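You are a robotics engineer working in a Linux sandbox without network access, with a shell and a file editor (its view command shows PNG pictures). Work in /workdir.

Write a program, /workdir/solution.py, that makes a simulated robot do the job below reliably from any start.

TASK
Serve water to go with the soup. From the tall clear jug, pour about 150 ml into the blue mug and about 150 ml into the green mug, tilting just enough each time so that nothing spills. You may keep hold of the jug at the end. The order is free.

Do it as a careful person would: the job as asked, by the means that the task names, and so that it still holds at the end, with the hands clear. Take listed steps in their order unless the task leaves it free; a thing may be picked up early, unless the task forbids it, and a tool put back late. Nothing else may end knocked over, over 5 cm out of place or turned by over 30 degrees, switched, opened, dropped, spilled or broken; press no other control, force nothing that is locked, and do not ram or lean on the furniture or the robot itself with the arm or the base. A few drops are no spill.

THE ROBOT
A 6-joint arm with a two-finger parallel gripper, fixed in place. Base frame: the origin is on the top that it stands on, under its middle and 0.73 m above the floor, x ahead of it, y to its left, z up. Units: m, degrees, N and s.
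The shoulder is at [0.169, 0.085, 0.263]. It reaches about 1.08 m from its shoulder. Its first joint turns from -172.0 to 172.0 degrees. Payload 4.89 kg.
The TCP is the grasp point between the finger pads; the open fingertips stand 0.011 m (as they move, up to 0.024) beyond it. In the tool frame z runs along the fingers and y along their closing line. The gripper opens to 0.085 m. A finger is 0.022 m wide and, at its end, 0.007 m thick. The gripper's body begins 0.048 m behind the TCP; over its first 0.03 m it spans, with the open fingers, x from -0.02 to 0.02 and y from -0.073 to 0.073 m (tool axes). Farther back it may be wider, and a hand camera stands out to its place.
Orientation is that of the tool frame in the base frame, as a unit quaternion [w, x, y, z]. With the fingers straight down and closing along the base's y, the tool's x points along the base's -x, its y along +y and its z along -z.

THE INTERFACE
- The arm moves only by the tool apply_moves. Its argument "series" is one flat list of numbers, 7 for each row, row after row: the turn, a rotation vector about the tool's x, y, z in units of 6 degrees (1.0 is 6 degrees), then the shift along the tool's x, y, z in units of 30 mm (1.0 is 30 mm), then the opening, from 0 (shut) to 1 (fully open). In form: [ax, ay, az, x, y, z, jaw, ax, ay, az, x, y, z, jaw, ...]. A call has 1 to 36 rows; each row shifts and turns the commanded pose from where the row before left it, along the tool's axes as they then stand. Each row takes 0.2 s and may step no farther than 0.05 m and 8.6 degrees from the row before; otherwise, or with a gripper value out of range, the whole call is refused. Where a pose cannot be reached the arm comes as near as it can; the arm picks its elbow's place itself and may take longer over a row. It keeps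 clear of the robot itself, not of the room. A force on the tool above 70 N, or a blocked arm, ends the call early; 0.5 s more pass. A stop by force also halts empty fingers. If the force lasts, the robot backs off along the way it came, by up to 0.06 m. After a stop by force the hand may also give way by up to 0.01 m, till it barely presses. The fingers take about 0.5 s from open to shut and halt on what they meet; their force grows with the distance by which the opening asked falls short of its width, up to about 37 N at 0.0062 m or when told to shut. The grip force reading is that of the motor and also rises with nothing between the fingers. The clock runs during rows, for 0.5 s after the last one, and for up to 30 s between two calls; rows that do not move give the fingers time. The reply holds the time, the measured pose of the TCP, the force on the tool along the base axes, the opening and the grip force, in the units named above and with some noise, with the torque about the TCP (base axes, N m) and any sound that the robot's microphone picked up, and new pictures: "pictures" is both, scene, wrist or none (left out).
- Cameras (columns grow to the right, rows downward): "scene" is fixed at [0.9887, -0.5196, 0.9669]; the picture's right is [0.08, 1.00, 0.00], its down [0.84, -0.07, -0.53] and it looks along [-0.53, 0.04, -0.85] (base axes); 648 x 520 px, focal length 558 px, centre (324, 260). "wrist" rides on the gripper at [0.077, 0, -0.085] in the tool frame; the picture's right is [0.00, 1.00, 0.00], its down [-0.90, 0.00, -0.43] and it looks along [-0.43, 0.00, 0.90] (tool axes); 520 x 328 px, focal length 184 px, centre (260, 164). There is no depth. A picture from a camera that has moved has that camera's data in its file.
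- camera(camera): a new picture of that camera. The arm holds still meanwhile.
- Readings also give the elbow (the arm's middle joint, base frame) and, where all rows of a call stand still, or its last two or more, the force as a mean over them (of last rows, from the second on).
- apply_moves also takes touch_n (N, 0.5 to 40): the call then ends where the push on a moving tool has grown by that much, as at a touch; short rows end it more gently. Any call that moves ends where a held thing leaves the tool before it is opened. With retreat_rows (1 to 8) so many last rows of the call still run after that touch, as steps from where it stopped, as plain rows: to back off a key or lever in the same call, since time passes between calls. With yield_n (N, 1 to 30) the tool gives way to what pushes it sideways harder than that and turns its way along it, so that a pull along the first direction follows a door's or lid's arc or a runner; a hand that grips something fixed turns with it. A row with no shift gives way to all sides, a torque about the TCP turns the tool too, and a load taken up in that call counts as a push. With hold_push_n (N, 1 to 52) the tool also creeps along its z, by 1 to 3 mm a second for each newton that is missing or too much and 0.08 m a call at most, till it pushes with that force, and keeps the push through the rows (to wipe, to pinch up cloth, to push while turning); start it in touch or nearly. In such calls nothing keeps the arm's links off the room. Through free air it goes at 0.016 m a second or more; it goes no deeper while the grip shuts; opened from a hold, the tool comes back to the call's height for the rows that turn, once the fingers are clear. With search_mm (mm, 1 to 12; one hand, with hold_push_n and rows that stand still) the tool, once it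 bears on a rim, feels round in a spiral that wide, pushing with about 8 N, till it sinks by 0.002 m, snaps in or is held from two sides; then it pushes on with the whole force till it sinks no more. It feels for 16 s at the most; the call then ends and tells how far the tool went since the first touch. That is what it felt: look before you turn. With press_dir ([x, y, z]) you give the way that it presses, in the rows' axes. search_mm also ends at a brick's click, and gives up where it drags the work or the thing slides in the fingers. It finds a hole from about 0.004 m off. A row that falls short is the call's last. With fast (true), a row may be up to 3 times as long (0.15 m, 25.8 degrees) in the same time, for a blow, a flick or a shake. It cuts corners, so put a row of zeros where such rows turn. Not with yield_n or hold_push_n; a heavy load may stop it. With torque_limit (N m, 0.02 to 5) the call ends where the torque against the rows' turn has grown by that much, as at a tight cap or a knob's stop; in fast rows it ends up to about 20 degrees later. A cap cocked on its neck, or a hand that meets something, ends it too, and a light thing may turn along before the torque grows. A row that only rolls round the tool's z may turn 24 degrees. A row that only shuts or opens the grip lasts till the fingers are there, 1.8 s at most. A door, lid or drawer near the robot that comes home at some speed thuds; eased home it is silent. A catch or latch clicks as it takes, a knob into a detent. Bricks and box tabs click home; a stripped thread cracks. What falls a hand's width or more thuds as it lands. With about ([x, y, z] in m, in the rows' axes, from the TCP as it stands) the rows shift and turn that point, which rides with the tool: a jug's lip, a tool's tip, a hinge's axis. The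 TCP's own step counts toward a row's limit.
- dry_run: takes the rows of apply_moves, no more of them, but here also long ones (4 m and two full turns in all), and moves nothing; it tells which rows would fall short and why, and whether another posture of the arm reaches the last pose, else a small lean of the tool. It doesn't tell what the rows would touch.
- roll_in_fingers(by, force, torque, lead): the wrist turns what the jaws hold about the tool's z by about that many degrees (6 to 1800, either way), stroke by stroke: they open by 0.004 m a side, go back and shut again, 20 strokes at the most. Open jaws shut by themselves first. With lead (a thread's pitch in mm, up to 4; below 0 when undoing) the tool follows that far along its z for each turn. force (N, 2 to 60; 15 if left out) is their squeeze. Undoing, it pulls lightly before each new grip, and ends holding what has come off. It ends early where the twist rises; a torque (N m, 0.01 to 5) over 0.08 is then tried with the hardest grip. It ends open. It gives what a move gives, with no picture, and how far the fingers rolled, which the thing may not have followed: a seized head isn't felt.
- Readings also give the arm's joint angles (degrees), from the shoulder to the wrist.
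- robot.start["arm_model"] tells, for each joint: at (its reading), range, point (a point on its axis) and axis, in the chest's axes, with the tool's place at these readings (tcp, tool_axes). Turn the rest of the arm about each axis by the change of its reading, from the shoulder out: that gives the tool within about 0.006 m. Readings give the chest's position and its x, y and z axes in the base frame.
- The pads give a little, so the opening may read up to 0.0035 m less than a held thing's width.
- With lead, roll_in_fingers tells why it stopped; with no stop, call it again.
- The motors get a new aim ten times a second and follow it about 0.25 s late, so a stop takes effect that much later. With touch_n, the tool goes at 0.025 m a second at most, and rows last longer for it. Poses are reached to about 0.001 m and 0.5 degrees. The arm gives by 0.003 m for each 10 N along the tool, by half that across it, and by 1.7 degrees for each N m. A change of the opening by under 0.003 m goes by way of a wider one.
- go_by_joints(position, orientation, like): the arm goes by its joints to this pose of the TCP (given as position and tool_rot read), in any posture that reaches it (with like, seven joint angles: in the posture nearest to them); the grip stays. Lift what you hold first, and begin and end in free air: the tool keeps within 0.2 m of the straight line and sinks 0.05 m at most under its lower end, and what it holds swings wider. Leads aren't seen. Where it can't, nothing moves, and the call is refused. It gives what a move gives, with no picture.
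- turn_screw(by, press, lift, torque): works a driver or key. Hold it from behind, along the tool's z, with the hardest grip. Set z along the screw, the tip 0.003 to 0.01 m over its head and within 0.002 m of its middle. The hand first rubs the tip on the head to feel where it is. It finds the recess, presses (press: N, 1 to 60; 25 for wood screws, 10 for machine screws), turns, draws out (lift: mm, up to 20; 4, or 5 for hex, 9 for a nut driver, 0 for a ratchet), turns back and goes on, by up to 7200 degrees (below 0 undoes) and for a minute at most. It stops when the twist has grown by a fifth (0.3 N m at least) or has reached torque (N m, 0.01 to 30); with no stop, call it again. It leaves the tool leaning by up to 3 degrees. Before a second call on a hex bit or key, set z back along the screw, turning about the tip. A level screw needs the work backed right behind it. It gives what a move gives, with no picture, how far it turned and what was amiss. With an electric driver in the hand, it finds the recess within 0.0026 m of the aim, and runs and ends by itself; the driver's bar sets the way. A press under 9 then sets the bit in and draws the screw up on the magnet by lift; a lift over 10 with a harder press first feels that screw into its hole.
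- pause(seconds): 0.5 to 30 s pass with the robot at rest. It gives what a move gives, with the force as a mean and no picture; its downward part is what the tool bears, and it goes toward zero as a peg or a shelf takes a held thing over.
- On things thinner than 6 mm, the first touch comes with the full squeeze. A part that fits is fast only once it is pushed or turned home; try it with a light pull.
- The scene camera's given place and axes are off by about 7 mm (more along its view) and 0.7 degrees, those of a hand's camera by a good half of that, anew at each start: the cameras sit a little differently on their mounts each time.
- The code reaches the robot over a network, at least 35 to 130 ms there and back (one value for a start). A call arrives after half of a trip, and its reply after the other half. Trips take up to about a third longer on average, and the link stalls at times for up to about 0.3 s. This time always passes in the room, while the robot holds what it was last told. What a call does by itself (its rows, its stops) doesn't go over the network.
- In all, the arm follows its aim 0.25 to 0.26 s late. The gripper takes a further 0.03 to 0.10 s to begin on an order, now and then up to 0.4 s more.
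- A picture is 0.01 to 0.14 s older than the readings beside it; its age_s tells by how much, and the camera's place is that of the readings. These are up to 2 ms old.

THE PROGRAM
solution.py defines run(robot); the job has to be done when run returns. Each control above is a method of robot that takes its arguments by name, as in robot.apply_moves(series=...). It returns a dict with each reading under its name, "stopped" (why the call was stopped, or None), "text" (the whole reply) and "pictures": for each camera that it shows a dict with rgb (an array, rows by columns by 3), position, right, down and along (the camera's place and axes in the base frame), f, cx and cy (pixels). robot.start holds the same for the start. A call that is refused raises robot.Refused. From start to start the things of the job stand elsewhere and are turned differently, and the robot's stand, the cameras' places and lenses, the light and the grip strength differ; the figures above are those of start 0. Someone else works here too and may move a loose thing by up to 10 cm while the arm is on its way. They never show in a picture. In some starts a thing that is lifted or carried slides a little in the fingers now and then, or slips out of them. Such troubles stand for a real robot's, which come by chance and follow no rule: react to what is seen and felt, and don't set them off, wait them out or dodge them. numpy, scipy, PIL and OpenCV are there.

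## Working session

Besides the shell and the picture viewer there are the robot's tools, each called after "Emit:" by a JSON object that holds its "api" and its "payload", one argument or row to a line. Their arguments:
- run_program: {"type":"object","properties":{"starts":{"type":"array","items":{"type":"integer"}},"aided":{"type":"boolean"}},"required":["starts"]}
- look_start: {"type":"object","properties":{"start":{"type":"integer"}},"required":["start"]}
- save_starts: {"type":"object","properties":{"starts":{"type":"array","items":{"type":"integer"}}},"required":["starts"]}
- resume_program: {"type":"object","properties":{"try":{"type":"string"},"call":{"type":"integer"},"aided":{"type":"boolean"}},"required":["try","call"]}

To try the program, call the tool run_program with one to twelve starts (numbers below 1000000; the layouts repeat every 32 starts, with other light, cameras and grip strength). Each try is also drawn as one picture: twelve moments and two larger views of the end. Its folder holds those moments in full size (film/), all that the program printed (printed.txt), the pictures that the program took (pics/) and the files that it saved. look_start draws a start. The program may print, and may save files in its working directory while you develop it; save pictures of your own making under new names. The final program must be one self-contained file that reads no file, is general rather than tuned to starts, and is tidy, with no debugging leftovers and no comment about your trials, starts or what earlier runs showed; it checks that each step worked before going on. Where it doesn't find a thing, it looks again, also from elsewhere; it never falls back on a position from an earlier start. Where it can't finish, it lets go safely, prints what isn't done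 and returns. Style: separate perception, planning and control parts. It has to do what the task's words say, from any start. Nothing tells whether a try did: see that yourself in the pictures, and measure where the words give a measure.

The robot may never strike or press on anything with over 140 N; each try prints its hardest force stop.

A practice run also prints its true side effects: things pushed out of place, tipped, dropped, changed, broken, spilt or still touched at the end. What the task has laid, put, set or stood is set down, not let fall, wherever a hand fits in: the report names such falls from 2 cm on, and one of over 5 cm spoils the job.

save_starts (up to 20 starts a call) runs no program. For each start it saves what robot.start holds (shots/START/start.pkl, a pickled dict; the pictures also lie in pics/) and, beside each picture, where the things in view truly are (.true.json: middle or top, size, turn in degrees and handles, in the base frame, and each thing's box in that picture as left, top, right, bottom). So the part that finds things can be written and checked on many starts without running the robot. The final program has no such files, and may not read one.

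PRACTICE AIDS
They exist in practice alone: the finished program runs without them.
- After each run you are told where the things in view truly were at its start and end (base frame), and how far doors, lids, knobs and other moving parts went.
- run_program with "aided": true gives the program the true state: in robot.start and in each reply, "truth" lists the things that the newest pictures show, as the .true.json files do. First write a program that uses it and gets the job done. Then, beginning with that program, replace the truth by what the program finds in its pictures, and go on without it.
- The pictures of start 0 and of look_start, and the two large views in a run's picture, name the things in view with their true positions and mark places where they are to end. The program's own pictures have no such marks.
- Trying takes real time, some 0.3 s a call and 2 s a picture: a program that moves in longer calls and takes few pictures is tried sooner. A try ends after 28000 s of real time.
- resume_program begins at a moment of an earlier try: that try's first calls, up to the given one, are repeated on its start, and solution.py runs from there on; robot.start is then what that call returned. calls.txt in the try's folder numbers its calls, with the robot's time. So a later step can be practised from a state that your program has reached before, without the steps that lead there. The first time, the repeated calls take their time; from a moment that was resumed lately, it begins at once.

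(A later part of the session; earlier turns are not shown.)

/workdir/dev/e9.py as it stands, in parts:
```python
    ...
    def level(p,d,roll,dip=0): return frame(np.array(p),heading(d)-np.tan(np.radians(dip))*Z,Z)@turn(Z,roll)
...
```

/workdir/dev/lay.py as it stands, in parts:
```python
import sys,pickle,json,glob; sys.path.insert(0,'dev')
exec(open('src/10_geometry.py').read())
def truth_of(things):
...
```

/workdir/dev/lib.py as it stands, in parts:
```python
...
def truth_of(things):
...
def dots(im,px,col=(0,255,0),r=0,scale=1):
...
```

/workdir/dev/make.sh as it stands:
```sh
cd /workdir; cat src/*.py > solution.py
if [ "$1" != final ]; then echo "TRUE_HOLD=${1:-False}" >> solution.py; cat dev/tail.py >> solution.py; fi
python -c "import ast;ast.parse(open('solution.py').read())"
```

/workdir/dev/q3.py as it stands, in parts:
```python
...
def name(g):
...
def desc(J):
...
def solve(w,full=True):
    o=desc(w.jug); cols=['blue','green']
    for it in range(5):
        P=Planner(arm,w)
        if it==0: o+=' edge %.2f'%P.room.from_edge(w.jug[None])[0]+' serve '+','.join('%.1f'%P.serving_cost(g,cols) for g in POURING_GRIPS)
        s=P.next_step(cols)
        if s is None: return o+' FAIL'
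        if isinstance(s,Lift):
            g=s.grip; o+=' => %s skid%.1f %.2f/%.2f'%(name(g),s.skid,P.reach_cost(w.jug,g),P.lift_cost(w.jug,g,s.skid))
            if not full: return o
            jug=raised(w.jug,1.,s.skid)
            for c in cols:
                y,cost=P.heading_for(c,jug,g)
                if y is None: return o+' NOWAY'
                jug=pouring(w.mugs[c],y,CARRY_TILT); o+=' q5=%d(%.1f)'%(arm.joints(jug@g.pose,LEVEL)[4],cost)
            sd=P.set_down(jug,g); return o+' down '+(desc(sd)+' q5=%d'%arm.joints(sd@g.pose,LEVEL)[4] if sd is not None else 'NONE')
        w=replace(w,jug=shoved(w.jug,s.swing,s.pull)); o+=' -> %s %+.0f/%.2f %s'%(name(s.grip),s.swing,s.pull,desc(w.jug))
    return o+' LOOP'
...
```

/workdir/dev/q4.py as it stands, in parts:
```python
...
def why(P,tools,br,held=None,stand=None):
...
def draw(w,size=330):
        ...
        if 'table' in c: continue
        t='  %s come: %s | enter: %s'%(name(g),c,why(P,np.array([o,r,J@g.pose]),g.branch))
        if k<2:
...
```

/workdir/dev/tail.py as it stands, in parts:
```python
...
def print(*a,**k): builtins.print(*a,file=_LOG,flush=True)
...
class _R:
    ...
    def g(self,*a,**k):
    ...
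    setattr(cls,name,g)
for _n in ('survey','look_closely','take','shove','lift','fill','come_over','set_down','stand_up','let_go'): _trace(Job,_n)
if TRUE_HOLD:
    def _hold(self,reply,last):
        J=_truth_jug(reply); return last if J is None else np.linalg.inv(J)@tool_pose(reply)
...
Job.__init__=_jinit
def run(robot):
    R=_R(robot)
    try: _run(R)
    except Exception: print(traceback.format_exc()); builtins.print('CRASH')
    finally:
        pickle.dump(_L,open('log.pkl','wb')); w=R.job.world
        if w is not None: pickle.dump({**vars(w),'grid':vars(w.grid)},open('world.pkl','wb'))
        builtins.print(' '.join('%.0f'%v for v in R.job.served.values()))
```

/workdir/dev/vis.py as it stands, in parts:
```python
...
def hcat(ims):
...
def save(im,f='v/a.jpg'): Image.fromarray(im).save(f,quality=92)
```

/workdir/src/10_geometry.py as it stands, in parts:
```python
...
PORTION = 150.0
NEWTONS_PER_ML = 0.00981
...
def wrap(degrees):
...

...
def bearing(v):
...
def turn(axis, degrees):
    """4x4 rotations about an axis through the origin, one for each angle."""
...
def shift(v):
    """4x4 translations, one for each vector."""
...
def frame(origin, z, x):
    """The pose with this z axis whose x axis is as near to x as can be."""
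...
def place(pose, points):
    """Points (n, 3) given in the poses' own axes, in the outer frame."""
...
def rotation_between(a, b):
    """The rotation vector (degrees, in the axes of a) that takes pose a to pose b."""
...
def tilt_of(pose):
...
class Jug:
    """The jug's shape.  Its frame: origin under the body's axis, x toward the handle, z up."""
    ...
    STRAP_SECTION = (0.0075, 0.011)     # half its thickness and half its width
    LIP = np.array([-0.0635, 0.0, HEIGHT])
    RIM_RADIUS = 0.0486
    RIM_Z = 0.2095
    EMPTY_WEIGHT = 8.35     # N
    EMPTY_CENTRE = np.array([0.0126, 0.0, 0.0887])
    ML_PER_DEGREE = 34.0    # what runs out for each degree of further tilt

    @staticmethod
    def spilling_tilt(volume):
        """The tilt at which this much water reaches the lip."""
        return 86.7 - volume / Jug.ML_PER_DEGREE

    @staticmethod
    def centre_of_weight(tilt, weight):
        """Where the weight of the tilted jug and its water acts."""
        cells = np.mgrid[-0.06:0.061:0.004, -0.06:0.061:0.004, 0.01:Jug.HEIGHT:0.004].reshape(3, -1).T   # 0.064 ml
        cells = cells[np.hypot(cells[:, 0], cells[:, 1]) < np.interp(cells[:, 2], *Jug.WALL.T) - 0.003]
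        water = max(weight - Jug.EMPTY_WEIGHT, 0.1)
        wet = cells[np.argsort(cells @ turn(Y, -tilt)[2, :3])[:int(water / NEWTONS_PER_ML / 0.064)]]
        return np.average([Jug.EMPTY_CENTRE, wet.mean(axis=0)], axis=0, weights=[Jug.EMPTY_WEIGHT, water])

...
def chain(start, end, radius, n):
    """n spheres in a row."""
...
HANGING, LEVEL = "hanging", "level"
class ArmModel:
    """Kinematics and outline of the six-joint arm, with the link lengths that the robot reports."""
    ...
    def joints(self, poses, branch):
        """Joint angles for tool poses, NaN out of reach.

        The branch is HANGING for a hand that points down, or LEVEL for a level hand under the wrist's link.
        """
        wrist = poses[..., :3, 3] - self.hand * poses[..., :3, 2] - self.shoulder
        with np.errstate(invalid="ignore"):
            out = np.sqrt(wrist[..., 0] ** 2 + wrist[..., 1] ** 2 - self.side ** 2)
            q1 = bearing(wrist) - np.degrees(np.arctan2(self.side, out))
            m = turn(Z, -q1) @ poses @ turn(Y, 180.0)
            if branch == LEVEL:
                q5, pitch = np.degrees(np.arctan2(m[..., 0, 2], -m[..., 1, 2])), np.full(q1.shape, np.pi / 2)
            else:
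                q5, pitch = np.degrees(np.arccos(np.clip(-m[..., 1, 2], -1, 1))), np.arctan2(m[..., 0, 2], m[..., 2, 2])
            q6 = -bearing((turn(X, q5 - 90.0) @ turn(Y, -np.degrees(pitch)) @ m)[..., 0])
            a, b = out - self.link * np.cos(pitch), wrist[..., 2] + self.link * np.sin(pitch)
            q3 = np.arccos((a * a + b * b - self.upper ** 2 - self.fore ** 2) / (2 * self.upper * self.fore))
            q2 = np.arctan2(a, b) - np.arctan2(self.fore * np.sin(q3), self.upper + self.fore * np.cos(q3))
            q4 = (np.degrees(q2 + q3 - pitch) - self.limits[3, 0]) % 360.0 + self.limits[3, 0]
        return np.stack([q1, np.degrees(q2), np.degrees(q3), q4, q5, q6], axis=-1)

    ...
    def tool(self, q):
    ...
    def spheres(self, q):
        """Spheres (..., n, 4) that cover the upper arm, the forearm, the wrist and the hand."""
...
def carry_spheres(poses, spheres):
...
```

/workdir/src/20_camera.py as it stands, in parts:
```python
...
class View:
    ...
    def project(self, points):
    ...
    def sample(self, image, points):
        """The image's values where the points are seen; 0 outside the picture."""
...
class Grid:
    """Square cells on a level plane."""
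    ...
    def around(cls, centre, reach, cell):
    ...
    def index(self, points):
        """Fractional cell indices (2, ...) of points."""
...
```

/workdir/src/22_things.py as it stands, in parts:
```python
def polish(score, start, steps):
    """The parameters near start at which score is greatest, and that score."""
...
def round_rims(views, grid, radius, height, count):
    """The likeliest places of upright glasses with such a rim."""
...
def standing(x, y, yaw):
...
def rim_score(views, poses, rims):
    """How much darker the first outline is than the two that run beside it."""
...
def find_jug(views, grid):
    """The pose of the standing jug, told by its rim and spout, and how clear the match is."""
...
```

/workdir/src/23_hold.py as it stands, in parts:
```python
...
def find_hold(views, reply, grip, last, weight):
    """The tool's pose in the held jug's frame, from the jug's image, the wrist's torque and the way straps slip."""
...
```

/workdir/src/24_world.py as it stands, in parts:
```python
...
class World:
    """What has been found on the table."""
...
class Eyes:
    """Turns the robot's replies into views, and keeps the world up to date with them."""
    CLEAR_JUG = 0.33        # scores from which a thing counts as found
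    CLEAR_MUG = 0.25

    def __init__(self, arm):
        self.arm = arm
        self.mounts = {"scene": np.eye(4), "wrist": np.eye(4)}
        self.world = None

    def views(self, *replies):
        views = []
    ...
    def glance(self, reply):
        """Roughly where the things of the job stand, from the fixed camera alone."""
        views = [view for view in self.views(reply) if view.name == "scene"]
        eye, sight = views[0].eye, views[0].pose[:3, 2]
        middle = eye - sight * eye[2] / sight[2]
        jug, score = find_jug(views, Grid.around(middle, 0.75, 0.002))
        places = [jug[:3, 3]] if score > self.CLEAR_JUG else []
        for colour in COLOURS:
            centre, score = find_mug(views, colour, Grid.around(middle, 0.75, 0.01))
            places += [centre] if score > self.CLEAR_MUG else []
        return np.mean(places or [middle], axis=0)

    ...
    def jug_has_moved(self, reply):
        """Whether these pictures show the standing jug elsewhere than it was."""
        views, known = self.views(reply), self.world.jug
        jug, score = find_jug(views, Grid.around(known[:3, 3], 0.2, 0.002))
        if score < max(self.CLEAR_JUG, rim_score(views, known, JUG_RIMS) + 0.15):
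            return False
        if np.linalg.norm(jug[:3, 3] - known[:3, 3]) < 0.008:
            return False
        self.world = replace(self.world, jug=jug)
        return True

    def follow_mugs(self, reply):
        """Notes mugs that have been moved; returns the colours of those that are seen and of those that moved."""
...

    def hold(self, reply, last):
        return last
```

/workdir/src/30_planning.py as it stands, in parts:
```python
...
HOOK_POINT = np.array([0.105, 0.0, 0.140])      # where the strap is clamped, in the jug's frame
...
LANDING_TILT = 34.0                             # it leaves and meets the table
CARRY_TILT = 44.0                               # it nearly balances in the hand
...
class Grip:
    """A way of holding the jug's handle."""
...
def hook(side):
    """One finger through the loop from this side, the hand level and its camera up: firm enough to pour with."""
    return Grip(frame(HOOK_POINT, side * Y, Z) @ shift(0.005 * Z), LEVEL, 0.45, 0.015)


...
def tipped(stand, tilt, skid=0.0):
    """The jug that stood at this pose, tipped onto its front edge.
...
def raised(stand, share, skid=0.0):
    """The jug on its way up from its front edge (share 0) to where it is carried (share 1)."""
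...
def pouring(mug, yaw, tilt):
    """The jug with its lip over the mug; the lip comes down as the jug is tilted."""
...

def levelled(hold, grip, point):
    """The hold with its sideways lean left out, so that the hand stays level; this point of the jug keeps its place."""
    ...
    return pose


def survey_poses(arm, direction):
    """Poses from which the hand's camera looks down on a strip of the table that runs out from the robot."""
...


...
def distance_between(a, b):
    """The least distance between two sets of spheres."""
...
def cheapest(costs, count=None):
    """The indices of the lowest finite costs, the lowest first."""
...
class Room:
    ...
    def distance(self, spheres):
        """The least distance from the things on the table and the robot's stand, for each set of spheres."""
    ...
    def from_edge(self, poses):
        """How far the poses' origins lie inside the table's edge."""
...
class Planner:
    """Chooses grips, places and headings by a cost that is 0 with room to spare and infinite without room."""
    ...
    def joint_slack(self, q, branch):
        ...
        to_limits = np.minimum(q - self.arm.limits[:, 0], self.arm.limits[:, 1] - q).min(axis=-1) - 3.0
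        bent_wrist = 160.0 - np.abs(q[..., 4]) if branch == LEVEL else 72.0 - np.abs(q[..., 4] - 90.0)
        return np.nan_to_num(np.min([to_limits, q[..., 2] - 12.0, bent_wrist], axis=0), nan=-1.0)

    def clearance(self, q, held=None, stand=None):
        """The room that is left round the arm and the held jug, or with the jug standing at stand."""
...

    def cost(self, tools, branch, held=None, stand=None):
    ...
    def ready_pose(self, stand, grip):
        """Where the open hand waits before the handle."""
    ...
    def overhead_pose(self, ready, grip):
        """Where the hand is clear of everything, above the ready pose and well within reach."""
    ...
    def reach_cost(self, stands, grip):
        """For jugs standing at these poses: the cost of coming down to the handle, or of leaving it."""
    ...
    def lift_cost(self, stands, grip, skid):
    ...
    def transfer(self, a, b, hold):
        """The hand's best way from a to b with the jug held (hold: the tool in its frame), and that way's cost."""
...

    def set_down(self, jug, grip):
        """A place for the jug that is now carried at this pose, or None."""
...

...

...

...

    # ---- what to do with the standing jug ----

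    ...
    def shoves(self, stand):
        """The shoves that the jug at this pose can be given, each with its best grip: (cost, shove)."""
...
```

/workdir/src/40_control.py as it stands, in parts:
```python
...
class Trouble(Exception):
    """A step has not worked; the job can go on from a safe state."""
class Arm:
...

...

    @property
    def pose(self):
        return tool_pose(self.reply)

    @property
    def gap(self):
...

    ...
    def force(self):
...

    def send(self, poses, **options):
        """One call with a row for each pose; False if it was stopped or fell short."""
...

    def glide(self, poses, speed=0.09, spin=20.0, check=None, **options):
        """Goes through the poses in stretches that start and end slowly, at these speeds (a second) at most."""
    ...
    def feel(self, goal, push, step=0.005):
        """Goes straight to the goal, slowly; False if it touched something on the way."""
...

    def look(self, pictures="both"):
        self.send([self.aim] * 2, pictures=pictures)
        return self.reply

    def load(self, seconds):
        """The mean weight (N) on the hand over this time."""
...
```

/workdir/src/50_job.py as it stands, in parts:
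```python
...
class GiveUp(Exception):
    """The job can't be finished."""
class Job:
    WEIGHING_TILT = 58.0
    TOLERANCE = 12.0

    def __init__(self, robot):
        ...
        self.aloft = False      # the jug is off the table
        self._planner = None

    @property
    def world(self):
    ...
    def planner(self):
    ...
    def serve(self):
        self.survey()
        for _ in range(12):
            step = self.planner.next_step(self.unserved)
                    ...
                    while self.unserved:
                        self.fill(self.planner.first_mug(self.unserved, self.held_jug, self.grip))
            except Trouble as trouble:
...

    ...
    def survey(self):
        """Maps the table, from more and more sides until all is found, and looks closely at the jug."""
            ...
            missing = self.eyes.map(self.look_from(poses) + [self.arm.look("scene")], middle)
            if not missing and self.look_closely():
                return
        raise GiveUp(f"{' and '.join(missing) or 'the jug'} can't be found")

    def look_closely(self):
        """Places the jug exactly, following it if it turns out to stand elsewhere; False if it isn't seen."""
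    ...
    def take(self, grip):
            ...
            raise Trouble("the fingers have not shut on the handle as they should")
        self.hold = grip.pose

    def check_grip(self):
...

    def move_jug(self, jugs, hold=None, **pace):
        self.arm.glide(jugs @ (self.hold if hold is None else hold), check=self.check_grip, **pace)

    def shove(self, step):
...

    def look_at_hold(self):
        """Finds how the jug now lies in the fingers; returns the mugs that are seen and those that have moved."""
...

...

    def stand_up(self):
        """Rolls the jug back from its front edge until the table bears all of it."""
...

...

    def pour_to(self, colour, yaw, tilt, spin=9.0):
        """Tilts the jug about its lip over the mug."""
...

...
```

```bash
cd /workdir && python - <<'E'
def sub(p,*pairs):
    s=open(p).read()
    for a,b in pairs:
        assert s.count(a)==1,(p,a,s.count(a)); s=s.replace(a,b)
    open(p,'w').write(s)
def between(p,a,b,new):
    s=open(p).read(); i=s.index(a); j=s.index(b,i) if b else len(s); open(p,'w').write(s[:i]+new+s[j:])
sub('src/10_geometry.py',
('''            if branch == LEVEL:
                q5, pitch = np.degrees(np.arctan2(m[..., 0, 2], -m[..., 1, 2])), np.full(q1.shape, np.pi / 2)
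            else:
                q5, pitch = np.degrees(np.arccos(np.clip(-m[..., 1, 2], -1, 1))), np.arctan2(m[..., 0, 2], m[..., 2, 2])
''','''            q5, pitch = np.degrees(np.arccos(np.clip(-m[..., 1, 2], -1, 1))), np.arctan2(m[..., 0, 2], m[..., 2, 2])
            if branch == LEVEL:
                side = np.sign(m[..., 0, 2])
                q5, pitch = side * q5, np.arctan2(np.abs(m[..., 0, 2]) + 0.03, side * m[..., 2, 2])
'''),
('or LEVEL for a level hand under the wrist\'s link','or LEVEL for a near-level one under the wrist\'s link'))
between('src/24_world.py','    def hold(self, reply, last):',None,'''    def hold(self, reply, grip, last, weight):
        """How the carried jug now lies in the fingers; the last hold stands unless it has clearly changed."""
        hold = find_hold(self.views(reply), reply, grip, last, weight)
        lips = place(np.linalg.inv([last, hold]), Jug.LIP[None])
        return hold if np.linalg.norm(lips[1] - lips[0]) > 0.005 else last
''')
p='src/30_planning.py'
sub(p,('''Grip(frame(HOOK_POINT, side * Y, Z) @ shift(0.005 * Z), LEVEL''','''Grip(frame(HOOK_POINT, side * Y, Z) @ shift(-0.003 * Z), LEVEL'''),
('''        bent_wrist = 160.0 - np.abs(q[..., 4]) if branch == LEVEL else 72.0 - np.abs(q[..., 4] - 90.0)
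''','''        if branch == LEVEL:
            bent_wrist = np.minimum(160.0 - np.abs(q[..., 4]), 28.0 - np.abs(q[..., 1] + q[..., 2] - q[..., 3] - 90.0))
        else:
            bent_wrist = 72.0 - np.abs(q[..., 4] - 90.0)
'''))
between(p,'def levelled(','def survey_poses','''def levelled(jugs, hold, point):
    """The tool's poses for these poses of the jug, which is leaned about this point of it until the hand is level."""
    tools, pivots = jugs @ hold, place(jugs, point[None])[..., 0, :]
    fingers = tools[..., :3, 2]
    about = shift(pivots) @ turn(Z, bearing(fingers))
    return about @ turn(Y, np.degrees(np.arcsin(fingers[..., 2]))) @ np.linalg.inv(about) @ tools


def prying_torque(hold, volume):
    """The torque (N m) on the fingers when the jug has been poured down to this volume."""
    tilt, weight = Jug.spilling_tilt(volume), Jug.EMPTY_WEIGHT + volume * NEWTONS_PER_ML
    return weight * abs(turn(Y, -tilt)[0, :3] @ (Jug.centre_of_weight(tilt, weight) - hold[:3, 3]))


''')
between(p,'    def set_down(self, jug, grip):','    # ---- what to do with the standing jug','''    def set_down(self, tool, grip, hold):
        """A place for the jug, which the hand at this pose carries, from which it can be taken again; or None."""
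        jug, slipped = tool @ np.linalg.inv(hold), replace(grip, pose=hold)
        spots = shift(self.world.grid.points[::3, ::3].reshape(-1, 3))
        spots = spots[self.room.from_edge(spots) > 0.11]
        spots = spots[self.room.distance(carry_spheres(spots, chain(0.01 * Z, 0.09 * Z, 0.06, 3))) > 0.03]
        stands = (spots[:, None] @ turn(Z, np.arange(0.0, 360.0, 15.0))).reshape(-1, 4, 4)
        effort = (np.linalg.norm((stands[:, :3, 3] - jug[:3, 3])[:, :2], axis=1) / 0.8
                  + np.abs(wrap(bearing(stands[:, :3, 1]) - bearing(jug[:3, 1]))) / 250)
        options = []
        for chunk in np.array_split(np.argsort(effort), len(effort) // 400 + 1):
            if options and effort[chunk[0]] > min(total for total, _ in options):
                break
            costs = 2 * self.lift_cost(stands[chunk], slipped, 0.0)
            for hand in (slipped, grip):
                costs[costs < np.inf] += self.reach_cost(stands[chunk[costs < np.inf]], hand)
            costs += np.where(self.wrist_is_bent(stands[chunk] @ hold), 0, np.inf)
            for k in cheapest(costs + effort[chunk], 3):
                way_cost = self.transfer(tool, levelled(raised(stands[chunk[k]], 1.0), hold, HOOK_POINT), hold)[1]
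                options.append((costs[k] + effort[chunk[k]] + way_cost / 2, stands[chunk[k]]))
        return next((options[k][1] for k in cheapest([total for total, _ in options], 1)), None)

    # ---- pouring ----

    def headings(self, colour, hold):
        """The jug's headings from which this mug can be served, and their costs."""
        key = colour, hold.tobytes()
        if key not in self._headings:
            mug, yaws = self.world.mugs[colour], np.arange(0.0, 360.0, 10.0)
            tools = levelled(pouring(mug, yaws[:, None], np.array([CARRY_TILT, 54, 64, 72, 82, 92])), hold, Jug.LIP)
            costs = self.cost(tools, LEVEL, held=tools @ np.linalg.inv(hold))
            usable = (costs < np.inf) & self.wrist_is_bent(tools[:, 2])
            arm = np.concatenate(self.arm.spheres(self.arm.joints(tools[usable][:, (0, 3)], LEVEL)), axis=-2)
            hidden = distance_between(arm, chain(mug + 0.05 * Z, self.world.lookout, 0.03, 30)) < 0
            self._headings[key] = yaws[usable], 2 * costs[usable] + hidden @ (0.6, 0.3)
        return self._headings[key]

    def heading_for(self, colour, tool, hold):
        """The heading for pouring into this mug, with the hand now at this pose, and its cost."""
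        yaws, costs = self.headings(colour, hold)
        now = bearing((tool @ np.linalg.inv(hold))[:3, 1]) - 90
        best = None, np.inf
        for k in cheapest(costs + np.abs(wrap(yaws - now)) / 200, 10):
            if costs[k] < best[1]:
                over = levelled(pouring(self.world.mugs[colour], yaws[k], CARRY_TILT), hold, Jug.LIP)
                best = min(best, (yaws[k], costs[k] + self.transfer(tool, over, hold)[1]), key=lambda rated: rated[1])
        return best

    def first_mug(self, colours, tool, hold):
        return min(colours, key=lambda colour: self.heading_for(colour, tool, hold)[1])

    def serving_cost(self, grip, colours):
        """What the harder of these mugs costs with this grip."""
        return max(self.headings(colour, grip.pose)[1].min(initial=np.inf) for colour in colours)

    def stand_offs(self, tool, hold):
        """Poses beside this pouring pose from which a camera may see the mug."""
        back = -tool[:3, 2]
        ahead = np.cross(back, Z) * np.sign(np.cross(back, Z) @ tool[:3, 0])
        steps = ((0.13, 0.06), (0.13, 0.0), (0.08, 0.12), (0.2, 0.0), (0.1, -0.12), (0.0, -0.18), (-0.15, 0.0))
        poses = [shift(a * back + b * ahead) @ tool for a, b in steps]
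        return [pose for pose in poses if self.transfer(tool, pose, hold)[0] is not None]

''')
sub(p,('''    def clearance(self, q,''','''    def wrist_is_bent(self, tools):
        """Whether the level hand can lean a little here without the wrist's joints swinging far."""
        return np.abs(self.arm.joints(tools, LEVEL)[..., 4]) > 15

    def clearance(self, q,'''))
sub('src/40_control.py',('''    def look(self, pictures="both"):
        self.send([self.aim] * 2, pictures=pictures)
''','''    def look(self, pictures="both", seconds=0.4):
        self.send([self.aim] * round(seconds / 0.2), pictures=pictures)
'''),
('''    def send(self''','''    @property
    def squeeze(self):
        return self.reply["finger_force"]

    def send(self'''))
p='src/50_job.py'
sub(p,('''    WEIGHING_TILT = 58.0
    TOLERANCE = 12.0
''','''    TOLERANCE = 12.0        # ml
    WEIGHING = 15.0         # s
    LEVER = 0.0225          # the torque that the fingers bear for each newton of their squeeze
'''),
('''        self._planner = None

''','''        self.fresh_squeeze = None
        self.new_grips_left = 4
        self._planner = None

'''),
('''        for _ in range(12):''','''        for _ in range(16):'''),
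('self.planner.first_mug(self.unserved, self.held_jug, self.grip)','self.planner.first_mug(self.unserved, self.arm.aim, self.hold)'),
('''        self.hold = grip.pose
''','''        self.hold, self.fresh_squeeze = grip.pose, arm.squeeze
'''),
('''    def move_jug(self, jugs, hold=None, **pace):
        self.arm.glide(jugs @ (self.hold if hold is None else hold), check=self.check_grip, **pace)
''','''    def move_jug(self, jugs, **pace):
        self.arm.glide(jugs @ self.hold, check=self.check_grip, **pace)
'''))
between(p,'    def look_at_hold(self):','    def stand_up(self):','''    def look_at_hold(self, seconds=0.4):
        """Finds how the jug now lies in the fingers; returns the mugs that are seen and those that have moved."""
        reply = self.arm.look(seconds=seconds)
        self.check_grip()
        self.hold = self.eyes.hold(reply, self.grip, self.hold, -self.arm.force[2])
        return self.eyes.follow_mugs(reply)

    def carry_to(self, tool):
        way, _ = self.planner.transfer(self.arm.aim, tool, self.hold)
        if way is None:
            raise Trouble("there is no room to carry the jug there")
        self.arm.glide(way, check=self.check_grip)

    def set_down(self):
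        """Lowers the tilted jug at a free place until its front edge bears."""
        arm = self.arm
        self.look_at_hold()
        for _ in range(3):
            stand = self.planner.set_down(arm.aim, self.grip, self.hold)
            if stand is None:
                raise GiveUp("there is no place to set the jug down")
            self.carry_to(levelled(raised(stand, 1.0), self.hold, HOOK_POINT))
            if not self.look_at_hold()[1]:
                break
        self.move_jug(raised(stand, np.linspace(1, 0.3, 7)), speed=0.05, spin=9.0)
        self.look_at_hold()
        self.move_jug(raised(stand, 0.2), speed=0.03, spin=9.0)
        if arm.feel(shift(-0.025 * Z) @ tipped(stand, LANDING_TILT) @ self.hold, 4.0, step=0.002):
            raise GiveUp("the jug doesn't meet the table")
        self.aloft = False
        self.eyes.world = replace(self.world, jug=stand)

''')
between(p,'    def pour_to(self','def run(robot)','''    def pour_to(self, mug, yaw, tilt, spin=9.0):
        """Tilts the jug about its lip over the mug."""
        jugs = pouring(mug, yaw, np.linspace(tilt_of(self.held_jug), tilt, 6)[1:])
        self.arm.glide(levelled(jugs, self.hold, Jug.LIP), speed=0.06, spin=spin, check=self.check_grip)

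    def check_firmness(self, colour):
        """Asks for a new grip if this one has become too weak for the tilt that the mug's portion needs."""
        volume = Jug.volume(-self.arm.force[2]) - (PORTION - self.served[colour])
        needed = prying_torque(self.hold, volume) / self.arm.squeeze
        at_first = prying_torque(self.grip.pose, volume) / self.fresh_squeeze
        if self.new_grips_left and needed > max(self.LEVER, 1.15 * at_first):
            self.new_grips_left -= 1
            raise Trouble("the handle has slid too far in the fingers")

    def mug_is_in_place(self, colour):
        """Looks at the mug, from beside it if it is hidden here."""
        seen, moved = self.look_at_hold()
        if colour in seen:
            return not moved
        over = self.arm.aim
        for pose in self.planner.stand_offs(over, self.hold):
            self.carry_to(pose)
            seen, moved = self.look_at_hold()
            if moved:
                return False
            if colour in seen:
                self.carry_to(over)
                return not self.look_at_hold()[1]
        self.lost_mug = True
        raise Trouble(f"the {colour} mug is not to be seen")

    def come_over(self, colour):
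        """Brings the lip over the mug, weighs the jug and looks at the mug; returns the jug's heading and weight."""
        for _ in range(4):
            yaw, _ = self.planner.heading_for(colour, self.arm.aim, self.hold)
            if yaw is None:
                raise Trouble(f"there is no room to bring the jug to the {colour} mug")
            self.carry_to(levelled(pouring(self.world.mugs[colour], yaw, CARRY_TILT), self.hold, Jug.LIP))
            weight = self.arm.load(self.WEIGHING)
            if self.mug_is_in_place(colour):
                return yaw, weight
        raise Trouble(f"the {colour} mug doesn't stay in its place")

    def trickle(self, colour, yaw, weight):
        """Tilts the jug a little at a time until the mug's portion has left it; weight is the jug's beforehand."""
        mug, wanted = self.world.mugs[colour], PORTION - self.served[colour]
        poured, step = 0.0, 0.0
        self.pour_to(mug, yaw, Jug.spilling_tilt(Jug.volume(weight)) - 4.5)
        for _ in range(40):
            if self.look_at_hold(0.4 if not step else 2.4 if wanted - poured > 70 else 5.0)[1]:
                raise Trouble("a mug has been moved")
            poured = (weight + self.arm.force[2]) / NEWTONS_PER_ML if step else 0.0
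            if poured > wanted - 10.0:
                return
            if abs(rotation_between(self.grip.pose, self.hold)[2]) > 16:
                raise Trouble("the jug is swinging back in the fingers")
            step = np.clip(0.55 * (wanted - poured) / Jug.ML_PER_DEGREE, 0.25, 1.3)
            tilt = max(tilt_of(self.held_jug) + step, Jug.spilling_tilt(Jug.volume(weight) - poured) - 2.5)
            if tilt > 92.0:
                break
            self.pour_to(mug, yaw, tilt, spin=2.0)
        raise GiveUp("the jug gives no more water")

    def fill(self, colour):
        """Pours once into the mug and weighs what it has had; the caller tops it up if that is too little."""
        yaw, weight = self.come_over(colour)
        self.check_firmness(colour)
        mug = self.world.mugs[colour]
        try:
            self.trickle(colour, yaw, weight)
        finally:
            if self.hold is not None:
                self.pour_to(mug, yaw, CARRY_TILT)
                self.served[colour] += (weight - self.arm.load(self.WEIGHING)) / NEWTONS_PER_ML
        self.look_at_hold()


''')
sub('src/10_geometry.py',('''    @staticmethod
    def centre_of_weight''','''    @staticmethod
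    def volume(weight):
        return (weight - Jug.EMPTY_WEIGHT) / NEWTONS_PER_ML

    @staticmethod
    def centre_of_weight'''))
sub('dev/tail.py',('def _hold(self,reply,last):','def _hold(self,reply,grip,last,weight):'),("'come_over',","'come_over','trickle',"))
sub('dev/q3.py',("P.heading_for(c,jug,g)","P.heading_for(c,jug@g.pose,g.pose)"),("P.set_down(jug,g)","P.set_down(jug@g.pose,g,g.pose)"))
E
grep -n "lost_mug\|def look_again" -A3 src/50_job.py | head -30
```

```text
102:    def look_again(self):
103-        if not self.look_closely():
104-            self.survey()
105-
--
263:        self.lost_mug = True
264-        raise Trouble(f"the {colour} mug is not to be seen")
265-
266-    def come_over(self, colour):
```

```bash
cd /workdir && cat > dev/ed.py <<'E'
def sub(p,*pairs):
    p='/workdir/'+p; s=open(p).read()
    for a,b in pairs:
        assert s.count(a)==1,(p,a,s.count(a)); s=s.replace(a,b)
    open(p,'w').write(s)
def between(p,a,b,new):
    p='/workdir/'+p; s=open(p).read(); i=s.index(a); j=s.index(b,i) if b else len(s); open(p,'w').write(s[:i]+new+s[j:])
E
cd dev; python - <<'E'
from ed import *
sub('src/50_job.py',("        self.lost_mug = True\n","        self.map_is_stale = True\n"),
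("        if not self.look_closely():\n            self.survey()","        if self.map_is_stale or not self.look_closely():\n            self.survey()"),
("        self.new_grips_left = 4\n","        self.new_grips_left = 4\n        self.map_is_stale = False\n"),
("            if not missing and self.look_closely():\n                return\n","            if not missing and self.look_closely():\n                self.map_is_stale = False\n                return\n"),
("TOLERANCE = 12.0","TOLERANCE = 14.0"),
("if poured > wanted - 10.0:","if poured > max(wanted - 10.0, 16.0):"),
("def check_firmness(self, colour):","def check_firmness(self, volume):"),
('''too weak for the tilt that the mug's portion needs."""
        volume = Jug.volume(-self.arm.force[2]) - (PORTION - self.served[colour])
''','''too weak to pour the jug down to this volume."""
'''),
("self.check_firmness(colour)","self.check_firmness(Jug.volume(weight) - (PORTION - self.served[colour]))"))
E
cd ..; bash dev/make.sh False; cd dev; export OMP_NUM_THREADS=1; ls /tmp/w32.pkl; python q3.py 0 2 23 2>&1 | cut -c1-250; cat > n1.py <<'E'
from lib import *
L=load('012_start11'); arm=ArmModel(L[0]); print(truth_of(L[0]['truth'])['jug'], arm.shoulder)
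for i,r in enumerate(L): print(i,r.get('call','')[:2],list(r.get('pictures',{})),np.round(r['position'][:2],2),end=' | ') if r.get('pictures') else None
E
python n1.py; cat ../runs/012_start11/out.txt
```

```text
/tmp/w32.pkl
 0 D0.89 rel  16 edge 0.15 serve 0.0,0.1 -> pinch+22/-1 +50/0.00 D0.86 rel  64 => hookR-0 skid0.5 0.00/0.00 q5=-113(0.2) q5=102(0.9) down D0.72 rel  57 q5=-131 2s
 2 D0.89 rel 101 edge 0.16 serve 0.1,0.2 => hookR-0 skid0.5 0.00/0.00 q5=-114(0.3) q5=126(1.2) down D0.63 rel-144 q5=67 2s
23 D0.82 rel-160 edge 0.31 serve 0.0,0.0 -> pinch+22/+1 -140/0.00 D0.89 rel  56 => hookR-0 skid0.0 0.00/0.01 q5=-115(0.3) q5=-120(0.2) down D0.86 rel  78 q5=-103 4s
(array([ 0.76803791, -0.7196142 ,  0.        ]), 41.0) [ 6.000e-02 -2.000e-04  2.629e-01]
0  ['scene', 'wrist'] [ 0.08 -0.49] | 1 ap ['scene'] [ 0.08 -0.49] | 3 ap ['wrist'] [ 0.44 -0.21] | 5 ap ['wrist'] [ 0.59 -0.34] | 7 ap ['wrist'] [ 0.72 -0.49] | 9 ap ['wrist'] [ 0.62 -0.61] | 11 ap ['wrist'] [ 0.46 -0.49] | 13 ap ['wrist'] [ 0.31 -0.35] | 14 ap ['scene'] [ 0.31 -0.35] | 16 ap ['wrist'] [ 0.37 -0.3 ] | 18 ap ['wrist'] [ 0.48 -0.46] | 20 ap ['wrist'] [ 0.58 -0.64] | 22 ap ['wrist'] [ 0.44 -0.73] | 24 ap ['wrist'] [ 0.32 -0.57] | 26 ap ['wrist'] [ 0.21 -0.41] | 28 ap ['wrist'] [ 0.48 -0.1 ] | 30 ap ['wrist'] [ 0.66 -0.19] | 32 ap ['wrist'] [ 0.83 -0.3 ] | 34 ap ['wrist'] [ 0.76 -0.44] | 36 ap ['wrist'] [ 0.57 -0.37] | 38 ap ['wrist'] [ 0.39 -0.28] | 39 ap ['scene'] [ 0.39 -0.28] | 41 ap ['wrist'] [ 0.22 -0.4 ] | 43 ap ['wrist'] [ 0.25 -0.6 ] | 45 ap ['wrist'] [ 0.26 -0.8 ] | 47 ap ['wrist'] [ 0.1  -0.82] | 49 ap ['wrist'] [ 0.05 -0.63] | 51 ap ['wrist'] [ 0.44 -0.21] | 53 ap ['wrist'] [ 0.59 -0.34] | 55 ap ['wrist'] [ 0.72 -0.49] | 57 ap ['wrist'] [ 0.62 -0.61] | 59 ap ['wrist'] [ 0.45 -0.49] | 61 ap ['wrist']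 [ 0.31 -0.35] | 63 ap ['wrist'] [0.48 0.09] | 65 ap ['wrist'] [0.68 0.08] | 67 ap ['wrist'] [0.88 0.05] | 69 ap ['wrist'] [ 0.88 -0.11] | 71 ap ['wrist'] [ 0.68 -0.12] | 73 ap ['wrist'] [ 0.48 -0.11] | 74 ap ['scene'] [ 0.48 -0.11] | #0 t=0 real=0 survey
Stopping, as the jug can't be found.
#74 t=142 real=227 let_go
The blue mug has had 0 ml: not done.
The green mug has had 0 ml: not done.
```

```bash
cd /workdir/dev; export OMP_NUM_THREADS=1; cat > n2.py <<'E'
from lib import *
L=load('012_start11'); arm=ArmModel(L[0]); c,yaw=truth_of(L[0]['truth'])['jug']; J=standing(*c[:2],yaw)
e=Eyes(arm); mid=e.glance(L[1]); print(mid, bearing(mid-arm.shoulder), bearing(c-arm.shoulder))
R=[r for r in L[2:15] if r.get('pictures')]; print(e.map(R,mid)); V=e.views(*R); print(find_jug(V,Grid.around(mid,0.72,0.002))[1], rim_score(V,J,JUG_RIMS))
ims=[]
for v,r in zip(V,R):
    print(v.name,round(float(rim_score([v],J,JUG_RIMS)),2),v.sample(v.open,place(J,JUG_RIMS[0])).mean().round(2))
    im=r['pictures'][v.name]['rgb'].copy(); dots(im,v.project(place(J,Jug.rim(12))),r=1); ims.append(im)
save(np.vstack([np.hstack([ims[1],ims[2],ims[3]]),np.hstack([ims[4],ims[5],cv2.resize(ims[6],(520,328))])]),'../v/a.jpg')
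E
python n2.py
```

```text
[ 0.64805189 -0.52641799  0.        ] -41.82375717175572 -45.45661760727644
['the jug']
0.298371285200119 0.2921852
wrist 0.0 0.0
wrist 0.31 1.0
wrist 0.25 0.8
wrist 0.27 0.94
wrist 0.03 0.22
wrist 0.0 0.0
scene 0.35 1.0
```

View /workdir/v/a.jpg

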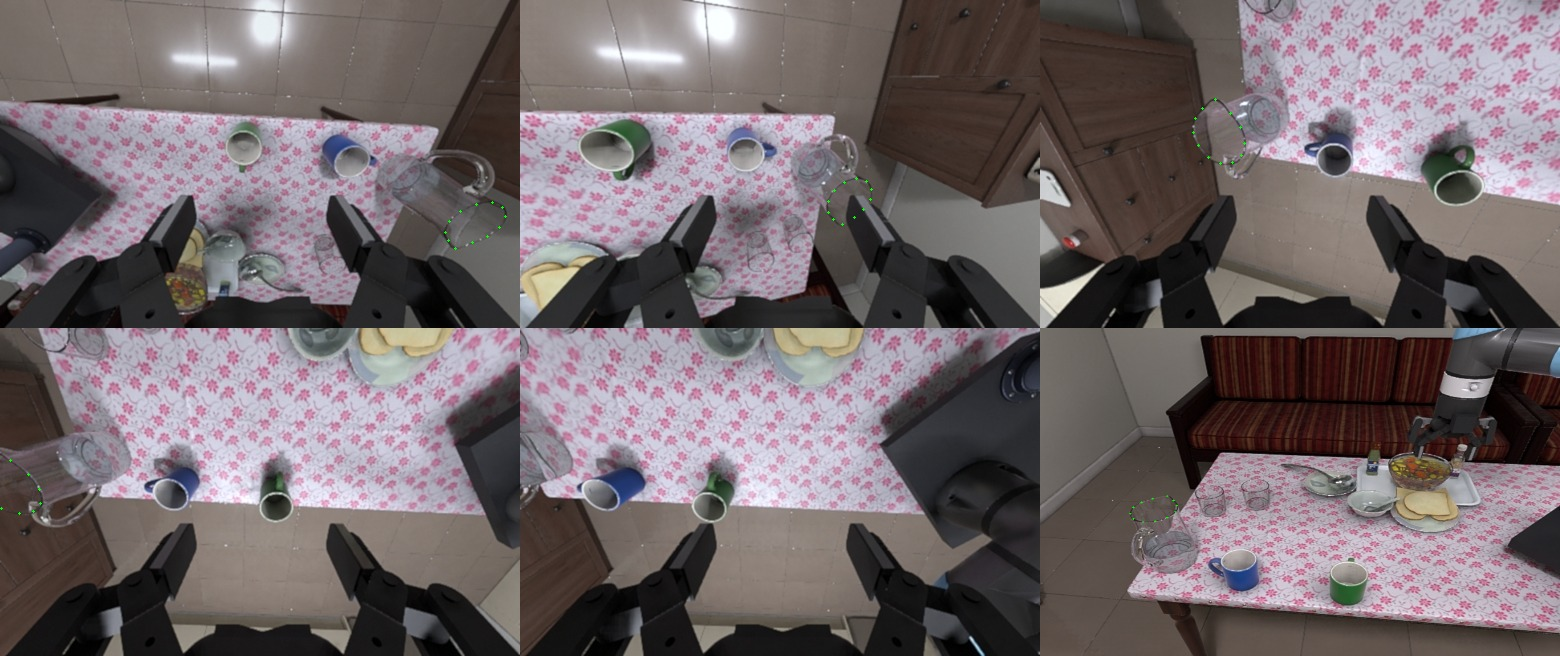

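```bash
cd /workdir/dev; export OMP_NUM_THREADS=1; cat > n3.py <<'E'
from lib import *
from multiprocessing import Pool
def scores(V,grid,c):
    yaws=np.arange(0.,360.,10.); f=[]
    for centre in round_rims(V,grid,Jug.RIM_RADIUS,Jug.RIM_Z,6):
        yaw=yaws[np.argmax(rim_score(V,standing(*centre[:2],yaws),JUG_RIMS))]
        f.append(polish(lambda v:rim_score(V,standing(*v),JUG_RIMS),(*centre[:2],yaw),(0.002,0.002,6)))
    d=[np.linalg.norm(v[:2]-c[:2]) for v,s in f]
    return '%.2f/%.2f'%(max([s for (v,s),x in zip(f,d) if x<0.02],default=0),max([s for (v,s),x in zip(f,d) if x>0.06],default=0))
def one(run):
    L=load(run); arm=ArmModel(L[0]); c,yaw=truth_of(L[0]['truth'])['jug']; e=Eyes(arm); o=run[9:]
    if run[:3]=='012':
        o+=' scene '+scores(e.views(L[1]),Grid.around(c,0.6,0.002),c)
        e.mounts=L[-1]['mounts']; o+=' map '+scores(e.views(*[r for r in L[2:15] if r.get('pictures')]),Grid.around(c,0.6,0.002),c)
        R=[]
        for r in L[15:]:
            p=r.get('pictures',{})
            if not p or r['aloft'] or 'truth' not in r: continue
            R.append(r)
            if 'scene' in p:
                t=[truth_of(x['truth']).get('jug') for x in R]; t=[x for x in t if x is not None]
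                if t and len(R)<4: o+=(' c' if len(R)>1 else ' t')+scores(e.views(*R),Grid.around(t[0][0],0.22,0.002),t[0][0])
                R=[]
    return o
with Pool(2) as p: print('\n'.join(p.map(one,[f'012_start{s}' for s in (0,1,2,5,8,11,13,16,23,25,27,30)])))
E
python n3.py
```

```text
0 scene 0.76/0.22 map 0.57/0.09 c0.78/0.11 t0.75/0.12 t0.36/0.13 c0.80/0.15 t0.61/0.12 t0.50/0.13
1 scene 0.66/0.25 map 0.57/0.10 c0.72/0.11 t0.51/0.10 t0.49/0.12 c0.71/0.11 t0.59/0.13 t0.44/0.11
2 scene 0.63/0.18 map 0.53/0.07 c0.77/0.12 t0.58/0.16 t0.44/0.16
5 scene 0.67/0.19 map 0.41/0.07 c0.64/0.07 t0.52/0.08 t0.54/0.15 c0.64/0.09 t0.69/0.12 t0.34/0.13
8 scene 0.00/0.23 map 0.48/0.06 c0.71/0.10 t0.68/0.08 t0.55/0.20 c0.70/0.12 t0.00/0.11 t0.40/0.14
11 scene 0.00/0.18 map 0.30/0.06
13 scene 0.00/0.25 map 0.59/0.10 c0.76/0.12 t0.75/0.21 t0.77/0.24 c0.76/0.13 t0.74/0.24 t0.73/0.26 c0.75/0.12 t0.65/0.13 t0.34/0.17
16 scene 0.72/0.20 map 0.61/0.09 c0.74/0.10
23 scene 0.71/0.26 map 0.56/0.08 c0.78/0.12 t0.69/0.16 t0.73/0.17 c0.79/0.11 t0.52/0.14 t0.45/0.17
25 scene 0.68/0.23 map 0.61/0.09 c0.75/0.10 t0.78/0.13 t0.79/0.12 c0.70/0.10 t0.75/0.12 t0.78/0.13 c0.73/0.10 t0.60/0.13 t0.36/0.16
27 scene 0.72/0.20 map 0.49/0.09 c0.67/0.10 t0.66/0.15 t0.48/0.10
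30 scene 0.75/0.23 map 0.46/0.07 c0.72/0.11 t0.49/0.14 t0.52/0.15 c0.65/0.10 t0.65/0.14 t0.38/0.13
```

```bash
cd /workdir/dev; export OMP_NUM_THREADS=1; python - <<'E'
from ed import *
sub('src/24_world.py',('''    CLEAR_JUG = 0.33        # scores from which a thing counts as found
''','''    CLEAR_JUG = 0.19        # scores from which a thing counts as found
    CLEAR_AT_A_GLANCE = 0.33
'''),("places = [jug[:3, 3]] if score > self.CLEAR_JUG else []","places = [jug[:3, 3]] if score > self.CLEAR_AT_A_GLANCE else []"),
("if score < max(self.CLEAR_JUG, rim_score","if score < max(self.CLEAR_AT_A_GLANCE, rim_score"))
E
cat >> lib.py <<'E'
def world_of(run):
    w=pickle.load(open(f'/workdir/runs/{run}/world.pkl','rb')); g=Grid.__new__(Grid); vars(g).update(w['grid']); w['grid']=g
    return World(**w)
E
cat > q5.py <<'E'
import q4
from q4 import *
run=sys.argv[1]; L=load(run); q4.arm=arm=ArmModel(L[0]); import q3; q3.arm=arm; w=world_of(run); P=Planner(arm,w); J=w.jug
print(desc(J),J[:2,3],bearing(J[:3,0]),w.mugs,w.handles,w.tumblers)
for k,g in enumerate(POURING_GRIPS+TURNING_GRIPS):
    if np.isnan(arm.joints(J@g.pose,g.branch)).any(): print(name(g),'out of reach'); continue
    r=P.ready_pose(J,g); o=P.overhead_pose(r,g)
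    t='  %s come: %s | enter: %s'%(name(g),why(P,np.array([o+(r-o)*t for t in(0,0.5,0.75)]),g.branch,stand=J),why(P,np.array([o,r,J@g.pose]),g.branch))
    if k<2:
        for skid in (0,0.5,1):
            lift=np.concatenate([tipped(J,np.array([0.25,0.6])*LANDING_TILT,skid),raised(J,np.array([0,0.25,0.5,1]),skid)]); t+=' | '+why(P,lift@g.pose,g.branch,lift)
    else: jugs=tipped(J,np.array([0,SHOVE_TILT])); t+=' | '+why(P,jugs@g.pose,g.branch,jugs)
    print(t)
print(sorted(int(p.swing) or float(p.pull) for c,p in P.shoves(J)))
im=draw(w,600); k=600/1.1
for i,j in np.argwhere(w.table&(w.clutter>0.005))[::7]: p=w.grid.points[i,j]; cv2.putText(im,'%d'%(w.clutter[i,j]*100),(int((0.15-p[1])*k)-4,int((1-p[0])*k)+4),0,0.3,(0,0,0),1)
save(hcat([im,L[14]['pictures']['scene']['rgb'],np.vstack([L[9]['pictures']['wrist']['rgb'],L[5]['pictures']['wrist']['rgb']])]),'../v/a.jpg')
E
python q5.py 012_start16
```

```text
D0.82 rel-168 [ 0.42334357 -0.7401748 ] 127.92294680499468 {'blue': array([ 0.51233548, -0.58081269,  0.        ]), 'green': array([ 0.5123684 , -0.36429919,  0.        ])} {'blue': np.float64(100.0), 'green': np.float64(350.0)} [array([ 0.49606533, -0.84869914,  0.        ]), array([ 0.61606533, -0.89669914,  0.        ])]
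  hookR-0 come: ok | enter: reach010 | reach111111 | reach011111 | reach000001
  hookL-0 come: handfore[0] -42 q5=-179 | enter: hand[1] -29 handfore[0] -42 q5=-179 | reach000001 | hand[0] 11 handfore[0] -33 q5=-176 | handfore[0] -33 jug[2] -5 q5=-175
  pinch+0/-1 come: ok | enter: ok | ok
  pinch+0/+1 come: ok | enter: ok | ok
  pinch+12/-1 come: ok | enter: ok | ok
  pinch+12/+1 come: ok | enter: ok | ok
  pinch-15/-1 come: ok | enter: ok | ok
  pinch-15/+1 come: ok | enter: ok | ok
  pinch+22/-1 come: ok | enter: ok | elbow 10
  pinch+22/+1 come: ok | enter: ok | elbow 10
  pinch-30/-1 come: ok | enter: ok | ok
  pinch-30/+1 come: ok | enter: ok | ok
  pinch-45/-1 come: ok | enter: ok | ok
  pinch-45/+1 come: ok | enter: ok | ok
  hookR40 come: ok | enter: ok | ok
  hookL40 come: ok | enter: ok | ok
  hookR42f come: ok | enter: ok | ok
  hookL42f come: ok | enter: ok | ok
  hookR30 come: ok | enter: ok | ok
  hookL30 come: ok | enter: ok | ok
[-60, -50, -40, -30, -20, -10, 0.02]
```

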